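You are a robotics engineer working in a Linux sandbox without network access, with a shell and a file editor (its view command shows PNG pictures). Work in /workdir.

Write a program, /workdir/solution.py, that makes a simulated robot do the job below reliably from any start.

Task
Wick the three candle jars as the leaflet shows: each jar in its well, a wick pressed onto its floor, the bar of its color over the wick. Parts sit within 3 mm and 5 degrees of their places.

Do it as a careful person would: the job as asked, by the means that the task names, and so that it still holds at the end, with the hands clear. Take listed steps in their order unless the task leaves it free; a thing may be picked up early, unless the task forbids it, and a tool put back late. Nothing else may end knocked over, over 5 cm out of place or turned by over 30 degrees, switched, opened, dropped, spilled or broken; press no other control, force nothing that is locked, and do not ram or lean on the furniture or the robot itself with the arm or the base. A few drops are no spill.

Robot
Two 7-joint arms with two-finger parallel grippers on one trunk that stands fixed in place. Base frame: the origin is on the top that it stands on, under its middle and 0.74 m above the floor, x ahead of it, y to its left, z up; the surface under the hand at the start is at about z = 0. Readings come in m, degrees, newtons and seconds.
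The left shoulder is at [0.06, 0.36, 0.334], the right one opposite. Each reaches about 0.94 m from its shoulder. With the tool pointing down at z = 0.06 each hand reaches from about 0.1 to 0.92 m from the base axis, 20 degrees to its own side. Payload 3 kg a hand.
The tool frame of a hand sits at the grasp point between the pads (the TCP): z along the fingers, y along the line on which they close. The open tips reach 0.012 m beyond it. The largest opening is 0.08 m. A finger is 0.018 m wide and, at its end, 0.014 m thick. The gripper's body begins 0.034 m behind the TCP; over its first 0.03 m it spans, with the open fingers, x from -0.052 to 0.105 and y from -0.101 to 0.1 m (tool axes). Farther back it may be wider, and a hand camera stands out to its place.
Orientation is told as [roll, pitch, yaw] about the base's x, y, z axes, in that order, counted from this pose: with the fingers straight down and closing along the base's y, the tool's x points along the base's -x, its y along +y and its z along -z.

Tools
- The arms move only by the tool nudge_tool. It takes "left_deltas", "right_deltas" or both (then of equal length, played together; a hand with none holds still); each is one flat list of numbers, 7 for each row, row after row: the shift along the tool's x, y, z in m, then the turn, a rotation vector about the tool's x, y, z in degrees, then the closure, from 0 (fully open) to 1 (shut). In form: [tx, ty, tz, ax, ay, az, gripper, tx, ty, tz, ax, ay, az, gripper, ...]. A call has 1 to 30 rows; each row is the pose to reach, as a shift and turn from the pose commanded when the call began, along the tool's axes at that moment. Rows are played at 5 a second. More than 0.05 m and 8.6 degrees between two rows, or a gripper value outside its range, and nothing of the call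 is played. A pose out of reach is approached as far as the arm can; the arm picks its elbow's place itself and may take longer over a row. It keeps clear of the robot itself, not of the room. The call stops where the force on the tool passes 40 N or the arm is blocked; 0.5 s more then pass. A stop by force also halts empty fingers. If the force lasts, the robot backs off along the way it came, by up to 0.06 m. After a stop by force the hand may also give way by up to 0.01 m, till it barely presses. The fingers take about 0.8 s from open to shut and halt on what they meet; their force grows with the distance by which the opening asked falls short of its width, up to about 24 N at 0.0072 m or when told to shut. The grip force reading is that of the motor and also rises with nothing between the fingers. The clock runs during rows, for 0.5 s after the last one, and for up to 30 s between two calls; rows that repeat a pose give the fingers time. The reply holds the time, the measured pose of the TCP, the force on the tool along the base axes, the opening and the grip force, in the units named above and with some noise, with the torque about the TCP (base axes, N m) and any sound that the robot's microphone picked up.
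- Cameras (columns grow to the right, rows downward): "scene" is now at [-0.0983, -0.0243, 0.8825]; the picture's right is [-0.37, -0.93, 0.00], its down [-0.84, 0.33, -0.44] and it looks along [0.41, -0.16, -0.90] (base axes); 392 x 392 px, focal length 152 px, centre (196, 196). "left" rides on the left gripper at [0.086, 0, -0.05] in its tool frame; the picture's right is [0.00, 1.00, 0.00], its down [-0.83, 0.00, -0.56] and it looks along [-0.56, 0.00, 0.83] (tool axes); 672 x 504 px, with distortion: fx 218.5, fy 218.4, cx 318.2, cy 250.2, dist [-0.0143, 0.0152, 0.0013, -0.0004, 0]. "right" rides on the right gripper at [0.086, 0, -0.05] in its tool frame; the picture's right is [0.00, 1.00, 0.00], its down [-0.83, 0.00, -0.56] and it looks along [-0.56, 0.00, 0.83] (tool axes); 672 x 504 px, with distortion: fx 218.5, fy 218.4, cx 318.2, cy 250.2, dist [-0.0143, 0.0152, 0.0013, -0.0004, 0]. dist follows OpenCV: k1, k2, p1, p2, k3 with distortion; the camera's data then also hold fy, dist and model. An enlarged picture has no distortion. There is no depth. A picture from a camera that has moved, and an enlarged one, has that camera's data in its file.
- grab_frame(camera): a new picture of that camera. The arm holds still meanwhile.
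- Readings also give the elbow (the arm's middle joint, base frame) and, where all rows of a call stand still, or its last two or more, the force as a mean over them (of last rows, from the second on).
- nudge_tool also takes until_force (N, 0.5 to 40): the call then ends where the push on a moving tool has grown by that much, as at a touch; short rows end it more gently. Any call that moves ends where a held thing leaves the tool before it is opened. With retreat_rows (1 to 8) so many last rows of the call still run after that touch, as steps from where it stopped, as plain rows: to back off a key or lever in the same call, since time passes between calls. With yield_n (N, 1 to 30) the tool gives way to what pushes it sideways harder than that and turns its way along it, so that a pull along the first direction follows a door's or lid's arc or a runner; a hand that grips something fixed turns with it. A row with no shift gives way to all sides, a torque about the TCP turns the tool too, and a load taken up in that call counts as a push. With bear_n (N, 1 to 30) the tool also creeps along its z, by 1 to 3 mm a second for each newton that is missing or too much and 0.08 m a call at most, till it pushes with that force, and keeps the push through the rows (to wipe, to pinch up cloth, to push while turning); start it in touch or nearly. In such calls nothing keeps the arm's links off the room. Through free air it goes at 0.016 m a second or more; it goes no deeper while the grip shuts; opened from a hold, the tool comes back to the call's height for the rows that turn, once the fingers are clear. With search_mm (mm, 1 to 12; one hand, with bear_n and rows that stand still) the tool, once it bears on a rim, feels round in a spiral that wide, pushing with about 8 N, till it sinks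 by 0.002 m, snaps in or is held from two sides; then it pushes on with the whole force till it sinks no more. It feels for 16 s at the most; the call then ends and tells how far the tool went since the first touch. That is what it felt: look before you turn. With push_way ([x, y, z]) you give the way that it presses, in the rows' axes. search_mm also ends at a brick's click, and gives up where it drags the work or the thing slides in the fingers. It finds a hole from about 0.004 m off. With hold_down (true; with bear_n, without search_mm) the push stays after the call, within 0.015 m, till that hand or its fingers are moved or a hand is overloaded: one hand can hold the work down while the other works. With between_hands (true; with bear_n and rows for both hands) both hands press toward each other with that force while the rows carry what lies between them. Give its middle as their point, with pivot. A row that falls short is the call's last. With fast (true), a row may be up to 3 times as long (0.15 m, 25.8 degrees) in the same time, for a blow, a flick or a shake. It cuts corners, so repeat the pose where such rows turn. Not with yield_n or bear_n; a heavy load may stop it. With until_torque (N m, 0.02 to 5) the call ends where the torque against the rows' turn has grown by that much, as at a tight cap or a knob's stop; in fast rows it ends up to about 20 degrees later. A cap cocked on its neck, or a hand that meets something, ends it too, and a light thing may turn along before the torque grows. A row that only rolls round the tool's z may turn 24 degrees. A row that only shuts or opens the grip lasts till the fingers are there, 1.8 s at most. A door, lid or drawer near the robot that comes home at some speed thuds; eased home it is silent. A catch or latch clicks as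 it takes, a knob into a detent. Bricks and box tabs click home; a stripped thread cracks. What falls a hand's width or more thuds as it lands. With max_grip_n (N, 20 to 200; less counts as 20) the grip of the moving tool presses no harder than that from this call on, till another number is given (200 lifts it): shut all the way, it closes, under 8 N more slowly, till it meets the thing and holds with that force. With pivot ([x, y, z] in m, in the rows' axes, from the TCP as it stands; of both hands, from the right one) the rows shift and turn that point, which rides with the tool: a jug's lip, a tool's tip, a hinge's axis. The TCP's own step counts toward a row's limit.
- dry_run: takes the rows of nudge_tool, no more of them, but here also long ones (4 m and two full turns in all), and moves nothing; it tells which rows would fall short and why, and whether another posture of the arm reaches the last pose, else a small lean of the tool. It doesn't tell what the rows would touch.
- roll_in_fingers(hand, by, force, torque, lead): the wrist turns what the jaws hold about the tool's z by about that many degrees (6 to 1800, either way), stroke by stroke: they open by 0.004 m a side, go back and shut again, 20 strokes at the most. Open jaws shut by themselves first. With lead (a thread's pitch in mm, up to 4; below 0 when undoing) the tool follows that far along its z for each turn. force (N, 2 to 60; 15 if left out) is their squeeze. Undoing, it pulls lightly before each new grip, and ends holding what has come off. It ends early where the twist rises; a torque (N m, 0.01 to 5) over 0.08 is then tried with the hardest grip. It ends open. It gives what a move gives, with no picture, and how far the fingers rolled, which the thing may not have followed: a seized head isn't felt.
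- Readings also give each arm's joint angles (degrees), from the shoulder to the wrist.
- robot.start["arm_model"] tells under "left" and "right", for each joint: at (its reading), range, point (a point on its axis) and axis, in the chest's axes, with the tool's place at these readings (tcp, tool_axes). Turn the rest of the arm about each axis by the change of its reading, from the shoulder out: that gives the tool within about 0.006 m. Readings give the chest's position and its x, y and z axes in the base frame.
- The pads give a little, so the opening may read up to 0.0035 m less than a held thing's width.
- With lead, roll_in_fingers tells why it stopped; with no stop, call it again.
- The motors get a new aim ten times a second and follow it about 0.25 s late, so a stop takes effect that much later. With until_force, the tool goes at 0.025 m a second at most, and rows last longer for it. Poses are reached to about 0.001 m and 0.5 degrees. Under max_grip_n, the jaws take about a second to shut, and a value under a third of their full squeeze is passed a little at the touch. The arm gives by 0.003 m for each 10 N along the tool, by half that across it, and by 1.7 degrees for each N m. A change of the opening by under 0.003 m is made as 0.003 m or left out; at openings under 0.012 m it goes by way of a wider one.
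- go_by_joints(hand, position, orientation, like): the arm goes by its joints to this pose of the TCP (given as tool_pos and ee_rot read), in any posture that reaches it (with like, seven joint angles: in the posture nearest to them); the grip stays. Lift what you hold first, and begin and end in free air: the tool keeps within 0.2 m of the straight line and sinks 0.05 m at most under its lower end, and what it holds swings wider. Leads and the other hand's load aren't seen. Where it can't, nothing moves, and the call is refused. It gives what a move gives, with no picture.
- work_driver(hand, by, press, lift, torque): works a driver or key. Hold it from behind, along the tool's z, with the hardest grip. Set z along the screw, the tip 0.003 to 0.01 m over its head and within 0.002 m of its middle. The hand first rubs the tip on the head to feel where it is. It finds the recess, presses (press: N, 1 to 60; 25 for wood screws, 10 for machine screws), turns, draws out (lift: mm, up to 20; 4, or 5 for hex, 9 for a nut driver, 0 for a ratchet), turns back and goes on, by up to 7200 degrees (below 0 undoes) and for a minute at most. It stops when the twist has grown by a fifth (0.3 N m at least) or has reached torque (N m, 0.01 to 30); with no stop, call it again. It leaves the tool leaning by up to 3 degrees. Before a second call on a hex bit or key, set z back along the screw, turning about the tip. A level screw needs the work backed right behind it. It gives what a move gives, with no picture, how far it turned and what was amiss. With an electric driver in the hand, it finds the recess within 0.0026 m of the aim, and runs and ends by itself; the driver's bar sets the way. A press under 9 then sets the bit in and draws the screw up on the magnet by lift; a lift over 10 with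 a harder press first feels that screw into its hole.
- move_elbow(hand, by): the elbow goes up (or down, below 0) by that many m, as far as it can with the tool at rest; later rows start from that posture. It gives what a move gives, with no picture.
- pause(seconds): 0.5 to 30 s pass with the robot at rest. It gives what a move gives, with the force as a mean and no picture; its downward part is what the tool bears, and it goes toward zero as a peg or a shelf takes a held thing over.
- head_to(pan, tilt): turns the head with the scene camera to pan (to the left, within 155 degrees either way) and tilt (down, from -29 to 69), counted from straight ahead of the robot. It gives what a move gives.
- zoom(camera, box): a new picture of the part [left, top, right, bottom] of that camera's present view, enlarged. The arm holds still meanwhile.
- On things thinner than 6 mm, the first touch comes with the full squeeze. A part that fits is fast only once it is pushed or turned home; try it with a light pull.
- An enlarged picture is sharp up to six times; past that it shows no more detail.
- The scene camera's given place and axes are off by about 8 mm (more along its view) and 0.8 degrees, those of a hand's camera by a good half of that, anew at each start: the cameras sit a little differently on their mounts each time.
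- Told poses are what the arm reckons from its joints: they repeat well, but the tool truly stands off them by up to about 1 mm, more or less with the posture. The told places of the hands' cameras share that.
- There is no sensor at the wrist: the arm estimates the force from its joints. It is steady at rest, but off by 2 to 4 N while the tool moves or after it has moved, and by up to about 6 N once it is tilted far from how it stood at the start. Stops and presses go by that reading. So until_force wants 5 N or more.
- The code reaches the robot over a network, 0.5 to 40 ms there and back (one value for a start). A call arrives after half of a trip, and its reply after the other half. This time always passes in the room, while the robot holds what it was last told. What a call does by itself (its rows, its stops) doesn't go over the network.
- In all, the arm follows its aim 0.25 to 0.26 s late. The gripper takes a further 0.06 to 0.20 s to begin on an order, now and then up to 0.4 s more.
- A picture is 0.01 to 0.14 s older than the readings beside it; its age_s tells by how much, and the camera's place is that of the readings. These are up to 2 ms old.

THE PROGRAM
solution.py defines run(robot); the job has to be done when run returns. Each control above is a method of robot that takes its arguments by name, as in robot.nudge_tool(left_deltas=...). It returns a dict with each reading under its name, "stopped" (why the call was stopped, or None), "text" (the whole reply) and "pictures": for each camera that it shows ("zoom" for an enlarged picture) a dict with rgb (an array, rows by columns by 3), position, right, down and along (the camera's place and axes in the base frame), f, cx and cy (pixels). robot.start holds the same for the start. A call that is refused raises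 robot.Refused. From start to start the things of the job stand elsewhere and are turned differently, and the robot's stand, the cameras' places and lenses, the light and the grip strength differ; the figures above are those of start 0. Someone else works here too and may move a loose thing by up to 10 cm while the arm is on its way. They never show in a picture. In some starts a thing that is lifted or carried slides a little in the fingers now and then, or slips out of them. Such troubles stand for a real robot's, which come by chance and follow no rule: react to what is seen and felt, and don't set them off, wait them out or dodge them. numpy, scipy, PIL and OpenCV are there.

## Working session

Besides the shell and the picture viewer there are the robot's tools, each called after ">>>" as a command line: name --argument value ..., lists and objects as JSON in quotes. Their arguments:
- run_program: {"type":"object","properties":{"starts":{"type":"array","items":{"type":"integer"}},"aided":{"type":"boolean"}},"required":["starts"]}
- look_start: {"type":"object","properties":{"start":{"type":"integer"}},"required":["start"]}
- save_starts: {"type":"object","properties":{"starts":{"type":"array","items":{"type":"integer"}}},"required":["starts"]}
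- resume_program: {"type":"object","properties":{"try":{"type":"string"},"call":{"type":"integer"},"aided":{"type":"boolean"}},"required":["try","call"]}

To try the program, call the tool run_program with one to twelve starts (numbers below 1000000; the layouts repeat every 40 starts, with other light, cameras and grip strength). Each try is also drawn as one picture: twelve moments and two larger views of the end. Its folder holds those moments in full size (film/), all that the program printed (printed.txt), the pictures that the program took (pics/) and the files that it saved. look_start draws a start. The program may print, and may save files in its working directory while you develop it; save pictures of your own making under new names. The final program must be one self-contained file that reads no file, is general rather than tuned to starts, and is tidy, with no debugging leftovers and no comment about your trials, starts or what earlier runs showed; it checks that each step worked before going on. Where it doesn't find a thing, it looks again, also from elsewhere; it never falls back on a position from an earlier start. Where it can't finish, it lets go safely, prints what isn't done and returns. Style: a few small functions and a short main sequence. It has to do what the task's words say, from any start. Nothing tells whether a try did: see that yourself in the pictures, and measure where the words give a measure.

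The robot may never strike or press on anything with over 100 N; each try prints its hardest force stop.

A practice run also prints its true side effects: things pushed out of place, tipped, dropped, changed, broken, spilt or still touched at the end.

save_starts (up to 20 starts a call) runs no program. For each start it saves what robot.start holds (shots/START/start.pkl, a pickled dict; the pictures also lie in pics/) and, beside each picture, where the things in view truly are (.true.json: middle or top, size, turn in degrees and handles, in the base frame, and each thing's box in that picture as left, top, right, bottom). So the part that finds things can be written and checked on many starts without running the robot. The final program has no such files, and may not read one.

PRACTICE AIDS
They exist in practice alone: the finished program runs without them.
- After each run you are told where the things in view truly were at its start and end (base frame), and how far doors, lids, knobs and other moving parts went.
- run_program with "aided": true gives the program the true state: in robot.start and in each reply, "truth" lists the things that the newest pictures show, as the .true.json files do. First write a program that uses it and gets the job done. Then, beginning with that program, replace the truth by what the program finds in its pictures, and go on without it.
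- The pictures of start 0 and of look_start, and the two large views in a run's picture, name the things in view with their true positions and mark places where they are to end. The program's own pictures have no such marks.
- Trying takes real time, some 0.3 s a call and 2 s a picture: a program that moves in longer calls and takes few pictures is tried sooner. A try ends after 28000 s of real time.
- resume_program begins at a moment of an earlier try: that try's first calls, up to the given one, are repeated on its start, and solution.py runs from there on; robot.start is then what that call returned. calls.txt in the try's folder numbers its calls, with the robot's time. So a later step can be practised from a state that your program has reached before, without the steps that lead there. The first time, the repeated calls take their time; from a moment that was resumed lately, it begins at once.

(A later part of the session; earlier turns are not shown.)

```bash
cd /workdir; ls; wc -l src/*; cat build.sh
```

```text
build.sh
data.py
devlib.py
drawl.py
exp.py
feas.py
final.py
fit_tray.py
kin.py
lg.sh
m_scene0.png
m_scene1.png
mont.py
old.py
pics
rec0.pkl
rec1.pkl
rl.py
runs
shots
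slides.py
slips.py
solution.py
src
src_v015
src_v016
start0
summ.py
summ.txt
t.py
t10.py
t11.py
t12.py
t13.py
t14.py
t15.py
t16.py
t17.py
t18.py
t19.py
t2.py
t20.py
t21.py
t22.py
t23.py
t24.py
t25.py
t26.py
t27.py
t28.py
t29.py
t3.py
t30.py
t31.py
t32.py
t33.py
t34.py
t35.py
t36.py
t4.py
t5.py
t6.py
t7.py
t8.py
t9.py
trayall.py
trays.pkl
v.png
v1.png
   93 src/a_head.py
  278 src/b_vision.py
  203 src/c_arm.py
  599 src/d_task.py
   93 src/z_dev.py
 1266 total
#!/bin/bash
cd /workdir
cat src/a_head.py src/b_vision.py src/c_arm.py src/d_task.py > final.py
if [ "$1" = final ]; then cp final.py solution.py; else cat final.py src/z_dev.py > solution.py; fi
python3 -c "import ast;ast.parse(open('solution.py').read())" && python3 -B -c "import solution" && wc -l final.py
```

```bash
cd /workdir; cat src/a_head.py src/b_vision.py
```

```text
"""Wick three candle jars: the jars into their wells, a wick into each, then the bars.

A pose is [x, y, z, yaw, tilt] in metres and degrees; the tilt is about the pose's own y.
The hand's frame sits at the TCP, with z up the fingers and y along the closing line. The hand
works tilted, so that the arm reaches in close to its shoulder, the camera looks straight down
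and a wick's end passes beside the palm.
"""
import contextlib
import copy
import itertools

import cv2
import numpy as np
from scipy import ndimage
from scipy.optimize import least_squares
from scipy.spatial.transform import Rotation

# Colour: jar radius, jar height, place of its well along the tray.
JARS = {"green": (0.0255, 0.058, -0.005),
        "orange": (0.0225, 0.046, -0.095),
        "blue": (0.0285, 0.070, 0.092)}
TRAY_TOP, WELL_FLOOR, JAR_FLOOR, JAR_WALL = 0.024, 0.010, 0.007, 0.0034
TABLE = ((-0.2, 0.95), (-0.85, 0.85))
SCREWS = np.array([[x, y, 0.025] for x in (-0.034, 0.034) for y in (-0.135, 0.135)])
WICK_LENGTH, BAR_HEIGHT, BAR_FEET = 0.092, 0.015, 0.007
SOCKETS = [[0, y, 0.006] for y in (-0.055, 0, 0.055)]
FULLY_OPEN = 0.08
TILTS = (30, 39, 48)
ENOUGH_ROOM = 0.003
# Where the hand looks for things: distance from its shoulder, bearing toward the other arm.
LOOKOUTS = [(0.26, 75), (0.3, 20), (0.48, -10), (0.28, -40), (0.58, 10), (0.42, 70), (0.2, 110)]


class Trouble(Exception):
    """A step did not work out."""


class NoRoom(Trouble):
    """The hand has no clear way to where it is wanted."""


# ---------------------------------------------------------------- geometry

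def frame(pose):
    """The 4 x 4 matrix of a pose, or those of a list of poses."""
    pose = np.asarray(pose, float)
    matrix = np.tile(np.eye(4), pose.shape[:-1] + (1, 1))
    matrix[..., :3, :3] = Rotation.from_euler("ZY", pose[..., 3:], degrees=True).as_matrix()
    matrix[..., :3, 3] = pose[..., :3]
    return matrix


def pose_of(matrix):
    """The pose nearest to a matrix, or those of a list of matrices."""
    yaw = np.arctan2(-matrix[..., 0, 1], matrix[..., 1, 1])
    tilt = np.arctan2(-matrix[..., 2, 0], matrix[..., 2, 2])
    return np.concatenate([matrix[..., :3, 3], np.degrees(np.stack([yaw, tilt], -1))], -1)


def unit(vectors):
    return vectors / np.linalg.norm(vectors, axis=-1, keepdims=True)


def rigid(shift, turn):
    matrix = np.eye(4)
    matrix[:3, :3], matrix[:3, 3] = turn.as_matrix(), shift
    return matrix


def apply(matrix, points):
    return np.asarray(points) @ matrix[..., :3, :3].swapaxes(-1, -2) + matrix[..., None, :3, 3]


def raised(pose, by):
    return pose + np.array([0, 0, by, 0, 0])


def shifted(pose, ahead, aside=0.0):
    """A pose moved on the level, along and across its yaw."""
    cos, sin = np.cos(np.radians(pose[3])), np.sin(np.radians(pose[3]))
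    return pose + np.array([ahead * cos - aside * sin, ahead * sin + aside * cos, 0, 0, 0])


def wrap(angle, period=360):
    return (angle + period / 2) % period - period / 2


def grid(*axes):
    return np.array(list(itertools.product(*axes)), float)


def apart(a, b):
    return np.hypot(a[0] - b[0], a[1] - b[1])


# ---------------------------------------------------------------- shapes

def ring(radius, low, high, count=36, centre=(0, 0), hole=False):
    """Outline of a cylinder, as rows of [x, y, low z, high z, normal x, normal y]."""
    angle = np.linspace(0, 2 * np.pi, count, endpoint=False)
    normal = np.column_stack([np.cos(angle), np.sin(angle)])
    return np.column_stack([centre + radius * normal, np.full(count, low), np.full(count, high),
                            -normal if hole else normal])


def block(width, length, low, high, count=14, arch=0.0):
    """Outline of a block that is long in y; `arch` is the gap under its long sides."""
    along = np.linspace(-0.38 if arch else -0.47, 0.38 if arch else 0.47, count) * length
    across = np.linspace(-0.4, 0.4, max(5, count // 3)) * width
    return np.array([[s * width / 2, y, low + arch, high, s, 0] for s in (-1, 1) for y in along]
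                    + [[x, s * length / 2, low, high, 0, s] for s in (-1, 1) for x in across])


class Shape:
    """What a thing looks like: its colour, its outline, and the flanks of a cylinder."""

    def __init__(self, colour, outline, flank_radius=0.0, flank_heights=()):
        self.colour, self.outline = colour, outline
        self.flank_radius, self.flank_heights = flank_radius, np.array(flank_heights)
        self.height = outline[:, 3].max()
        self.corners = grid(*[(column.min(), column.max()) for column in
                              (outline[:, 0], outline[:, 1], outline[:, 2:4])])

    def box(self, pose, margin):
        """The corners of the box around the shape at a pose."""
        return apply(frame(pose), self.corners + margin * np.sign(self.corners - self.corners.mean(0)))

    def resting(self, tilts):
        """The height of the shape's foot while it touches the table at these tilts."""
        tilts, x, z = np.radians(tilts)[..., None], np.tile(self.outline[:, 0], 2), self.outline[:, 2:4].T.ravel()
        return (x * np.sin(tilts) - z * np.cos(tilts)).max(-1)

    def silhouette(self, eyes):
        """Points on the silhouette and their outward normals, for each place of the eye."""
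        xy, normal = self.outline[:, :2], self.outline[:, 4:]
        facing = ((eyes[:, None, :2] - xy) * normal).sum(-1) > 0
        z = np.where(facing, self.outline[:, 2], self.outline[:, 3])
        side, view = np.where(eyes[:, 2:] < z, -1, 1)[..., None], unit(eyes - [0, 0, self.height / 2])
        points = [np.dstack([xy * side, z])]
        normals = [unit(np.dstack([normal * side * abs(view[:, None, 2:]), -view[:, :2] @ normal.T]))]
        distance = np.hypot(eyes[:, 0], eyes[:, 1])
        swing = np.arccos(np.minimum(1, self.flank_radius / np.maximum(distance, 1e-6)))
        for sign in (-1, 1):
            angle = np.arctan2(eyes[:, 1], eyes[:, 0]) + sign * swing
            out = np.column_stack([np.cos(angle), np.sin(angle), 0 * angle])[:, None]
            points.append(out * self.flank_radius + self.flank_heights[:, None] * [0, 0, 1])
            normals.append(out + 0 * points[-1])
        return np.hstack(points), np.hstack(normals)


def jar_shapes(colour):
    """A jar as a patch of colour, in detail, and as it shows in any stance."""
    radius, height, _ = JARS[colour]
    outside, flanks = ring(radius, 0.0005, height - 0.001, 48), np.linspace(0.15, 0.85, 5) * height
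    inside = [ring(radius - wall, z, z, count) for wall, z, count in
              ((JAR_WALL, JAR_FLOOR, 24), (JAR_WALL, height - 0.001, 48), (0, height - 0.001, 24))]
    detail = Shape("any", np.vstack([outside, *inside]), radius, flanks)
    return Shape(colour, outside, radius, flanks), detail, detail


def bar_shapes(colour, length):
    """A bar as a patch of colour, in detail, and as it shows in any stance."""
    outside = block(0.02, length, 0, BAR_HEIGHT, arch=BAR_FEET)
    top = [block(0.02, length, BAR_HEIGHT, BAR_HEIGHT), ring(0.00225, BAR_HEIGHT, BAR_HEIGHT, 20, hole=True)]
    feet = [[x, y * length / 2, 0, BAR_HEIGHT, np.sign(x), 0]
            for x in (-0.01, 0.01) for y in (-0.96, -0.92, -0.88, 0.88, 0.92, 0.96)]
    return Shape(colour, outside), *(Shape("any", np.vstack([outside, feet, *more])) for more in (top, []))


def leaflet_shape():
    """The foot and the slanted sides of the leaflet, which leans back along its x."""
    foot = [[0, y, 0, 0, -1, 0] for y in np.linspace(-0.2, 0.2, 24)]
    sides = [[0.572 * z, s * 0.21, z, z, 0, s] for s in (-1, 1) for z in np.linspace(0.03, 0.25, 10)]
    return Shape("card", np.array(foot + sides))


TRAY = Shape("wood", block(0.088, 0.29, 0, TRAY_TOP, 30))
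SCREW = Shape("wood", ring(0.0035, 0, 0, 16, hole=True))
WELLS = Shape("any", np.vstack([ring(radius + 0.0024, TRAY_TOP, TRAY_TOP, centre=(0, y), hole=True)
                                for radius, _, y in JARS.values()]))
HOLDER = [Shape(colour, block(0.05, 0.17, 0, 0.014, 20)) for colour in ("brown", "any", "any")]
WICK = (Shape("cream", ring(0.0015, 0.001, 0.091, 8), 0.0015, np.linspace(0.005, 0.087, 24)),
        Shape("pale", np.vstack([ring(0.0101, 0.0005, 0.001, 36), ring(0.0018, 0.088, 0.0905, 16)]),
              0.0015, np.linspace(0.012, 0.05, 8)),
        Shape("any", ring(0.01, 0, 0.001, 24), 0.0015, np.linspace(0.012, 0.09, 12)))
LEAFLET = leaflet_shape()


# ---------------------------------------------------------------- seeing

def colour_map(rgb, colour):
    """How strongly each pixel shows a colour; a step of 1 is a clear edge."""
    total = rgb.sum(-1) + 0.1
    r, g, b = np.moveaxis(rgb, -1, 0) / total
    if colour == "any":
        return np.dstack([3 * np.log(total), 12 * (r - b), 12 * (g - b)])
    if colour == "pale":
        return 3 * np.log(total) - 8 * np.ptp(rgb, axis=-1) / total
    if colour == "cream":
        shares = [50 * (r - b), 25 * (0.13 - r + b), 100 * (r - g + 0.02), 5 * (total - 1)]
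        cream = np.clip(np.min([cv2.GaussianBlur(share, (0, 0), 0.8) for share in shares], 0), 0, 1.5)
        return ndimage.grey_opening(cream, 3) - ndimage.grey_opening(cream, 21)
    if colour == "card":
        return ndimage.grey_closing(3 * np.log(total) + 8 * np.clip(r - b, 0, 0.06), 15)
    strength = {"orange": 12 * (r - g), "blue": 8 * (b - r), "green": 12 * (g - np.maximum(r, b)),
                "brown": 20 * np.minimum(r - g, 0.1), "wood": 12 * np.minimum(g - b, 0.15)}
    return np.maximum(strength[colour], 0)


class Picture:
    """An undistorted, white-balanced picture with the place of its camera."""

    def __init__(self, data, white=255.0, correction=np.eye(4)):
        self.rgb = (data["rgb"] / white).astype(np.float32)
        self.f, self.centre = data["f"], np.array([data["cx"], data["cy"]])
        self.told = np.eye(4)
        self.told[:3] = np.column_stack([data[k] for k in ("right", "down", "along", "position")])
        self.eye = self.told @ correction
        self.maps = {}

    def pixels(self, points, eye=None):
        eye = self.eye if eye is None else eye
        seen = (points - eye[:3, 3]) @ eye[:3, :3]
        return self.centre + self.f * seen[..., :2] / np.maximum(seen[..., 2:], 1e-3)

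    def sample(self, image, points):
        """The image's values at a 2-d array of points; NaN out of view."""
        where = np.clip(self.pixels(points) - 0.5, -9, 9999).astype(np.float32)
        return cv2.remap(image, where, None, cv2.INTER_LINEAR, borderValue=(np.nan,) * 4)

    def grey(self, around):
        """The colour of the table top about a place, for the white balance."""
        spots = grid(*[np.linspace(-0.15, 0.15, 31)] * 2, [0]) + [*around[:2], 0]
        return np.nanmedian(self.sample(self.rgb, spots[None])[0], axis=0) * 255 * 2

    def without(self, points):
        """The picture with all greyed out that lies within the hull of these points."""
        rest, hull = copy.copy(self), cv2.convexHull(np.clip(self.pixels(points), -9999, 9999).astype(np.int32))
        rest.rgb, rest.maps = cv2.fillConvexPoly(self.rgb.copy(), hull, (0.5, 0.5, 0.5)), {}
        return rest

    def map(self, colour, blur):
        blur = round(float(np.clip(blur, 0.5, 12)), 1)
        if (colour, blur) not in self.maps:
            self.maps[colour, blur] = cv2.GaussianBlur(colour_map(self.rgb, colour), (0, 0), blur)
        return self.maps[colour, blur]

    def score(self, shape, poses, width, within=np.eye(4), limit=np.tanh):
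        """How much of the shape's silhouette shows as an edge, for each pose (up to 1)."""
        frames = within @ frame(poses)
        eyes = apply(np.linalg.inv(frames), self.eye[None, :3, 3])[:, 0]
        points, normals = shape.silhouette(eyes)
        pixel = np.median(np.linalg.norm(eyes, axis=1)) / self.f
        width = max(width, pixel)
        image = self.map(shape.colour, 0.6 * width / pixel)
        step = (self.sample(image, apply(frames, points - min(width, shape.flank_radius or 1) * normals))
                - self.sample(image, apply(frames, points + width * normals)))
        if step.ndim == 3:
            step = np.linalg.norm(step, axis=2)
        return np.nan_to_num(limit(step)).mean(1)

    def fit(self, shape, pose, reach, finest=0.0005, within=np.eye(4)):
        """The best pose within about `reach` (one for each coordinate) of a guess, and its score."""
        pose, step = np.array(pose, float), np.array(reach, float) / 2
        moves = grid(*[(0, -1, 1, -2, 2) if r else (0,) for r in reach])
        for _ in range(14):
            poses = pose + moves * step
            best = self.score(shape, poses, max(step[:2].max(), finest), within, np.arcsinh).argmax()
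            pose = poses[best]
            if abs(moves[best]).max() < 2 or step[:2].max() > 0.002:
                step = step / 2
            if step[:2].max() < finest / 8:
                break
        return pose, self.score(shape, [pose], max(finest, 0.0012), within)[0]

    def fit_held(self, shape, within, height):
        """How far a thing that is held at a height has slid from the frame that it last had, and the score."""
        def span(limit, step):
            return np.arange(-limit, limit + step / 2, step)

        def about_foot(moves):
            return moves + height * (np.array([0, 0, 1, 0, 0]) - np.pad(frame(moves)[:, :3, 2], ((0, 0), (0, 2))))

        def ranked(moves, width):
            scores = np.hstack([self.score(shape, about_foot(part), width, within, np.arcsinh)
                                for part in np.array_split(moves, 1 + len(moves) // 1000)])
            scores -= abs(moves) @ [15, 15, 15, 0, 0.02]
            return moves[np.argsort(-scores)], scores.max()

        wide = grid(span(0.009, 0.001), span(0.0005, 0.001), span(0.0105, 0.0015) - 0.0045, [0], span(15, 1.5))
        fine = grid(span(0.0008, 0.0002), span(0.0008, 0.0004), span(0.001, 0.0005), [0], span(1, 0.5))
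        stayed, as_before = ranked(fine, 0.0003)
        slid, anew = ranked(np.vstack(ranked(wide, 0.0006)[0][:6, None] + fine), 0.0003)
        slide = about_foot((slid if anew > 1.1 * as_before else stayed)[:1])
        return slide[0], self.score(shape, slide, 0.0008, within)[0]

    def spots(self, shape, size, area=TABLE):
        """The places on the table where the shape's colour stands out most."""
        cell = size / 4
        ground = np.stack(np.meshgrid(np.arange(*area[0], cell), np.arange(*area[1], cell),
                                      [shape.height * 0.8], indexing="ij"), -1)[:, :, 0]
        top = self.sample(self.map(shape.colour, 1), ground)
        top = np.minimum(np.nan_to_num(top), 3)
        blob = cv2.GaussianBlur(top, (0, 0), 1.5) - 0.7 * cv2.GaussianBlur(top, (0, 0), 6)
        peaks = (blob == ndimage.maximum_filter(blob, 5)) & (blob > 0.2)
        return ground[peaks][np.argsort(-blob[peaks])[:12]]

    def search(self, shape, size, turns, area=TABLE):
        """The best match of a shape anywhere on the table, and its score."""
        offsets = np.arange(-4, 5) * size / 5
        near = grid(offsets, offsets, [0], turns, [0])
        rough = []
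        for x, y, _ in self.spots(shape, size, area):
            scores = self.score(shape, near + [x, y, 0, 0, 0], size / 5)
            rough.append((scores.max(), near[scores.argmax()] + [x, y, 0, 0, 0]))
        reach = [size / 4, size / 4, 0, 8 * (len(turns) > 1), 0]
        fits = [self.fit(shape, pose, reach, 0.001) for _, pose in sorted(rough, key=lambda r: -r[0])[:3]]
        return max(fits, key=lambda fit: fit[1], default=(None, 0))

    def leaflet(self):
        """The leaflet's pose; it faces the robot, so its x points away from it."""
        best = []
        for yaw in range(-76, 77, 4):
            poses = grid(np.arange(0.25, 0.7, 0.01), np.arange(-0.3, 0.3, 0.01), [0], [yaw], [0])
            scores = self.score(LEAFLET, poses, 0.007)
            best.append((scores.max(), poses[scores.argmax()]))
        fits = [self.fit(LEAFLET, pose, [0.01, 0.01, 0, 3, 0], 0.003)
                for _, pose in sorted(best, key=lambda b: -b[0])[:5]]
        return max(fits, key=lambda fit: fit[1])


def fit_tumbled(pictures, shapes, places, highest):
    """The best match of a thing in any stance, with its middle near one of these places, and its score."""
    def scores(poses, width, shapes, limit):
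        return np.mean([picture.score(shape, poses, width, limit=limit) for picture in pictures for shape in shapes], 0)

    if not len(pictures) * len(places):
        return None, 0
    random, half, kept = np.random.default_rng(0), shapes[0].height / 2, 0
    middles = np.hstack([random.choice(places, 8000), random.uniform(-180, 180, (8000, 2))])
    for width in np.geomspace(0.007, 0.0006, 24):
        noise, axes = width * random.normal(size=(len(middles), 7)), frame(middles)[:, :3, 2]
        noise[:, 3] *= 3 ** random.uniform(0, 2, len(middles))
        noise[:, 4] += random.choice([0] * 9 + [90, 180, 270], len(middles)) / 1500
        noise[:kept] = 0
        middles += noise[:, :5] * [0.6, 0.6, 0.6, 700, 1500]
        middles[:, :3] += 2 * noise[:, 5:6] * unit(middles[:, :3] - pictures[0].eye[:3, 3]) + noise[:, 6:] * axes
        down = np.pad(half * frame(middles)[:, :3, 2], ((0, 0), (0, 2)))
        poses, lowest = pose_of(frame(middles - down)), shapes[-1].resting(middles[:, 4])
        poses[:, 2] = np.clip(poses[:, 2], lowest, lowest + highest)
        best = np.argsort(-scores(poses, width, shapes[:1 + (width < 0.004)], np.arcsinh))[:50]
        middles, kept = np.tile((poses + down)[best], (20, 1)), len(best)
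    return poses[best[0]], scores(poses[best[:1]], 0.0012, shapes, np.tanh)[0]


def cream_places(pictures, around):
    """The places near a spot where the pictures agree best on the colour of a wick."""
    cells = grid(*[np.arange(-0.13, 0.13, 0.002)] * 2, np.arange(0.004, 0.11, 0.003)) + [*around[:2], 0]
    shown = [picture.sample(picture.map("cream", 2), cells.reshape(130, -1, 3)) for picture in pictures]
    return cells[np.argsort(-np.tanh(np.nan_to_num(shown)).sum(0).ravel())[:5000]]


def mouth_up(pictures, jar, pose):
    """A lying jar's pose, or the one turned end over end: whichever has its mouth where the pictures show one."""
    def evidence(pose):
        eyes = apply(np.linalg.inv(frame(pose)), [picture.eye[:3, 3] for picture in pictures])
        shown = [picture.score(mouth, [pose], 0.0008)[0] - 0.6 for picture in pictures]
        return np.maximum(unit(eyes - [0, 0, jar.height])[:, 2], 0) @ shown

    mouth = Shape("any", ring(jar.flank_radius - JAR_WALL, jar.height - 0.001, jar.height - 0.001))
    return max(pose, pose_of(frame(pose) @ frame([0, 0, jar.height, 180, 180])), key=evidence)
```

```bash
cd /workdir; cat src/c_arm.py
```

```text
# ---------------------------------------------------------------- keeping clear

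def box_faces(x, y, z, step=0.008):
    """Points on the faces of a box with these spans."""
    points = grid(*[np.linspace(low, high, 2 + int((high - low) / step)) for low, high in (x, y, z)])
    return points[np.isin(points[:, 0], x) | np.isin(points[:, 1], y) | np.isin(points[:, 2], z)]


PALM = np.vstack([box_faces((-0.021, 0.021), (-0.102, 0.102), (0.034, 0.06)),
                  box_faces((-0.03, 0.03), (-0.102, 0.102), (0.06, 0.11), 0.016),
                  box_faces((0.02, 0.053), (-0.018, 0.018), (0.038, 0.078)),
                  box_faces((-0.11, -0.04), (-0.018, 0.018), (0.04, 0.078), 0.012),
                  box_faces((-0.045, 0.045), (-0.09, 0.09), (0.1, 0.145), 0.03),
                  box_faces((-0.048, 0.048), (-0.048, 0.048), (0.145, 0.29), 0.03)])


def hand_points(opening):
    finger = np.vstack([box_faces((-0.009, 0.009), (0, 0.014), (-0.012, 0.008)),
                        box_faces((-0.011, 0.011), (0.004, 0.026), (0.008, 0.034))])
    return np.vstack([PALM, *[(finger + [0, opening / 2, 0]) * [1, side, 1] for side in (-1, 1)]])


# An obstacle: its pose, its half width and half length, the radius around these, its height.
ROBOT = [([0, 0, 0, 0, 0], 0, 0, 0.054, 0.05),
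         ([-0.02, 0, 0, 0, 0], 0.09, 0.03, 0, 0.115),
         ([0.015, 0, 0, 0, -8], 0, 0, 0.03, 1),
         *[([0.01, y, 0, 0, 0], 0.09, 0.08, 0.02, 0.025) for y in (-0.36, 0.36)],
         *[([0.02, y, 0, 0, 0], 0.04, 0, 0.075, 0.15) for y in (-0.36, 0.36)],
         *[([0.06, y, 0, 0, 0], 0, 0, 0.075, 0.45) for y in (-0.36, 0.36)]]

# How a way may leave the plain one: its rise, its bulge to one side, the skew of that, the lag of its turn.
DETOURS = np.vstack([grid([0, 0.008], [0, 0.04, -0.04, 0.08, -0.08, 0.12, -0.12], [0, -0.8, 0.8], [0]),
                     grid([0.025, 0.05, 0.075, 0.1, 0.13, 0.17, 0.22, 0.3], [0, 0.07, -0.07], [0], [0, 0.6, -0.6])])
DETOURS = DETOURS[(DETOURS[:, 1] != 0) | (DETOURS[:, 2] == 0)]


def clearance(points, obstacles):
    """For each set of points, its least distance from the obstacles (0.1 at the most)."""
    least = np.full(len(points), 0.1)
    for pose, half_x, half_y, radius, top in obstacles:
        x, y, z = np.moveaxis(apply(np.linalg.inv(frame(pose)), points), -1, 0)
        x, y = abs(x) - half_x, abs(y) - half_y
        aside = np.where((x > 0) & (y > 0), np.hypot(x, y), np.maximum(x, y))
        least = np.minimum(least, np.maximum(aside - radius, abs(z - top / 2) - top / 2).min(1))
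    return least


def line(start, end, stride=0.03):
    """Evenly spaced poses after `start`, up to `end`."""
    step = end - start
    step[3] = wrap(step[3])
    count = 1 + int(max(np.linalg.norm(step[:3]) / stride, np.linalg.norm(step[3:]) / 7))
    return start + step * np.linspace(0, 1, count + 1)[1:, None]


# ---------------------------------------------------------------- the robot

class Camera:
    """Takes enlarged pictures, which are free of distortion."""

    def __init__(self, robot, name):
        self.robot, self.name = robot, name
        self.lens = Picture(robot.start["pictures"][name])
        self.white, self.correction = None, np.eye(4)

    def shoot(self, points=None, eye=None):
        """A picture that frames the points, or the whole view."""
        size = self.lens.rgb.shape[1::-1]
        box = np.array([(0, 0), size])
        if points is not None:
            pixels = np.clip(self.lens.pixels(points, eye @ self.correction), 8, np.subtract(size, 8))
            box = np.array([pixels.min(0) - 8, pixels.max(0) + 8])
        data = self.robot.zoom(camera=self.name, box=box.astype(int).ravel().tolist())["pictures"]["zoom"]
        if self.white is None:
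            self.white = Picture(data).grey([0.3, 0])
        return Picture(data, self.white, self.correction)


class Arm:
    """The moves of one arm, its fingers and its camera."""

    def __init__(self, robot, side):
        self.robot, self.side, self.sign = robot, side, 1 if side == "left" else -1
        self.shoulder = np.array([0.06, 0.36 * self.sign, 0.334])
        self.opening = FULLY_OPEN
        self.read(robot.start)
        self.aim = self.at
        self.camera = Camera(robot, side)
        self.mount = np.linalg.inv(self.at) @ self.camera.lens.told

    def read(self, reply):
        turn = Rotation.from_euler("xyz", reply[self.side + "_ee_rot"], degrees=True)
        self.at = rigid(reply[self.side + "_tool_pos"], turn)
        self.pose, self.width = pose_of(self.at), reply[self.side + "_grip_width"]
        self.stopped, self.text = reply["stopped"], reply["text"]

    def look(self, points=None):
        return self.camera.shoot(points, self.at @ self.mount)

    def rows(self, frames):
        steps, flip = np.linalg.inv(self.aim) @ frames, [-1, 1, -1]
        turns = Rotation.from_matrix(steps[:, :3, :3]).as_rotvec(degrees=True)
        closure = np.full(len(steps), 1 - self.opening / FULLY_OPEN)
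        rows = np.column_stack([steps[:, :3, 3] * flip, turns * flip, closure])
        return {self.side + "_deltas": rows.ravel().tolist()}

    def follow(self, poses, **options):
        """Play these poses, and tell whether the hand got to the last one."""
        for part in np.array_split(poses, 1 + len(poses) // 22):
            self.read(self.robot.nudge_tool(**self.rows(frame(part)), **options))
            miss = self.pose - part[-1]
            miss[3] = wrap(miss[3])
            if self.stopped or np.linalg.norm(miss[:3]) > 0.005 or abs(miss[3:]).max() > 2:
                self.aim = frame(self.pose)
                return False
            self.aim = frame(part[-1] + 0.4 * miss)
        return True

    def go(self, pose, stride=0.03, **options):
        return self.follow(line(pose_of(self.aim), pose, stride), **options)

    def settle(self, pose):
        """Go to a pose nearby, as exactly as the arm can."""
        for _ in range(4):
            if not self.go(pose, 0.015):
                raise Trouble("the arm was held up")
            if apart(self.pose, pose) < 0.0006:
                return

    def fingers(self, opening):
        self.opening = min(opening, FULLY_OPEN)
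        self.read(self.robot.nudge_tool(**self.rows(self.aim[None])))

    def polar(self, poses):
        """Distance and bearing from the shoulder, z, yaw counted from that bearing, and tilt."""
        x, y, z, yaw, tilt = np.asarray(poses).T
        x, y, middle = x - self.shoulder[0], y - self.shoulder[1], -45 * self.sign
        bearing = np.degrees(np.arctan2(y, x))
        return np.array([np.hypot(x, y), bearing, z, wrap(yaw - bearing - middle) + middle, tilt]).T

    def unpolar(self, polar):
        distance, bearing, z, yaw, tilt = np.asarray(polar).T
        x, y = distance * np.cos(np.radians(bearing)), distance * np.sin(np.radians(bearing))
        return np.array([x + self.shoulder[0], y + self.shoulder[1], z, yaw + bearing, tilt]).T

    def wrists(self, frames):
        """For each frame of the hand, points along the wrist's axis, and its distance from the shoulder."""
        up, flange = frames[:, :3, 2], apply(frames, [[0, 0, 0.207]])[:, 0]
        across = unit(np.cross(up, (flange - self.shoulder) * [1, 1, 0]))
        wrist = flange + 0.088 * np.cross(up, across)
        return (wrist[:, None] + across[:, None] * np.array([[-0.07], [0], [0.07]]),
                np.linalg.norm(wrist - self.shoulder, axis=1))

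    def room(self, poses, points, obstacles):
        """The clearance of hand and wrist at each pose; -1 where it is out of reach."""
        frames, room = frame(poses), np.full(len(poses), -1.0)
        points, (wrists, span) = apply(frames, points), self.wrists(frames)
        twist = self.polar(poses)[:, 3] + 45 * self.sign
        able = (span > 0.18) & (span < 0.7) & (abs(twist) < 155) & (points[..., 2].min(1) > 0.002)
        room[able] = np.minimum(clearance(points[able], obstacles), clearance(wrists[able], obstacles) - 0.06)
        return room

    def ease(self, poses):
        """1 for a pose that the arm takes with ease; less for a twisted wrist, a folded or stretched arm."""
        span, twist = self.wrists(frame(poses))[1], self.polar(poses)[:, 3]
        strain = ((twist / 100) ** 2 + abs(poses[:, 4] - TILTS[0]) / 15
                  + np.maximum(0.23 - span, 0) / 0.012 + np.maximum(span - 0.65, 0) / 0.025)
        return 1 / (1 + 0.1 * strain)

    def can_follow(self, poses):
        picked = np.unique(np.linspace(0, len(poses) - 1, 30).round().astype(int))
        return "fall short" not in self.robot.dry_run(**self.rows(frame(poses[picked])))["text"]

    def sweep(self, goal, rise, bulge, skew, lag):
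        """Poses on a curve around the shoulder, from here to the goal, with one of the DETOURS."""
        start, end = self.polar(self.pose), self.polar(goal)
        share, across = np.linspace(0, 1, 400)[:, None], [goal[1] - self.pose[1], self.pose[0] - goal[0], 1e-6]
        poses = self.unpolar(start + share * (end - start))
        poses[:, :3] += bulge * np.sin(np.pi * (share + skew * share * (1 - share))) * unit(across)
        poses[:, 2] = np.maximum(poses[:, 2], min(start[2], end[2]) + rise)
        turned = np.clip(share * (1 + abs(lag)) - max(lag, 0), 0, 1)
        poses[:, 3:] = poses[0, 3:] + turned * (poses[-1, 3:] - poses[0, 3:])
        steps = np.diff(poses, axis=0)
        size = np.maximum(np.linalg.norm(steps[:, :3], axis=1) / 0.028, np.linalg.norm(steps[:, 3:], axis=1) / 6)
        counted = np.r_[0, np.cumsum(size)]
        way = poses[np.searchsorted(counted, np.linspace(0, counted[-1], 2 + int(counted[-1])))]
        return np.vstack([line(self.pose, way[0]), way[1:], line(way[-1], goal)])

    def ways(self, goal, points, obstacles):
        """Clear ways to a pose; the low, plain and roomy ones first."""
        at_ends = self.room(np.array([self.pose, goal]), points, obstacles).min() - 0.003
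        choices = itertools.product(np.unique(np.clip(at_ends, -0.5, [0.015, 0.008, ENOUGH_ROOM])), DETOURS)
        for wanted, detour in sorted(choices, key=lambda c: abs(c[1]) @ [1, 0.12, 0.001, 0.02] - 18 * c[0]):
            way = self.sweep(goal, *detour)
            if all(self.room(way, some, obstacles).min() > wanted for some in (points[::11], points)):
                yield way

    def route(self, goal, points, obstacles, then):
        """A clear way to a pose that the arm can take, and go on from to `then`; or None."""
        ways = itertools.islice(self.ways(goal, points, obstacles), 0, 12, 2)
        return next((way for way in ways if self.can_follow(np.vstack([way, then]))), None)
```

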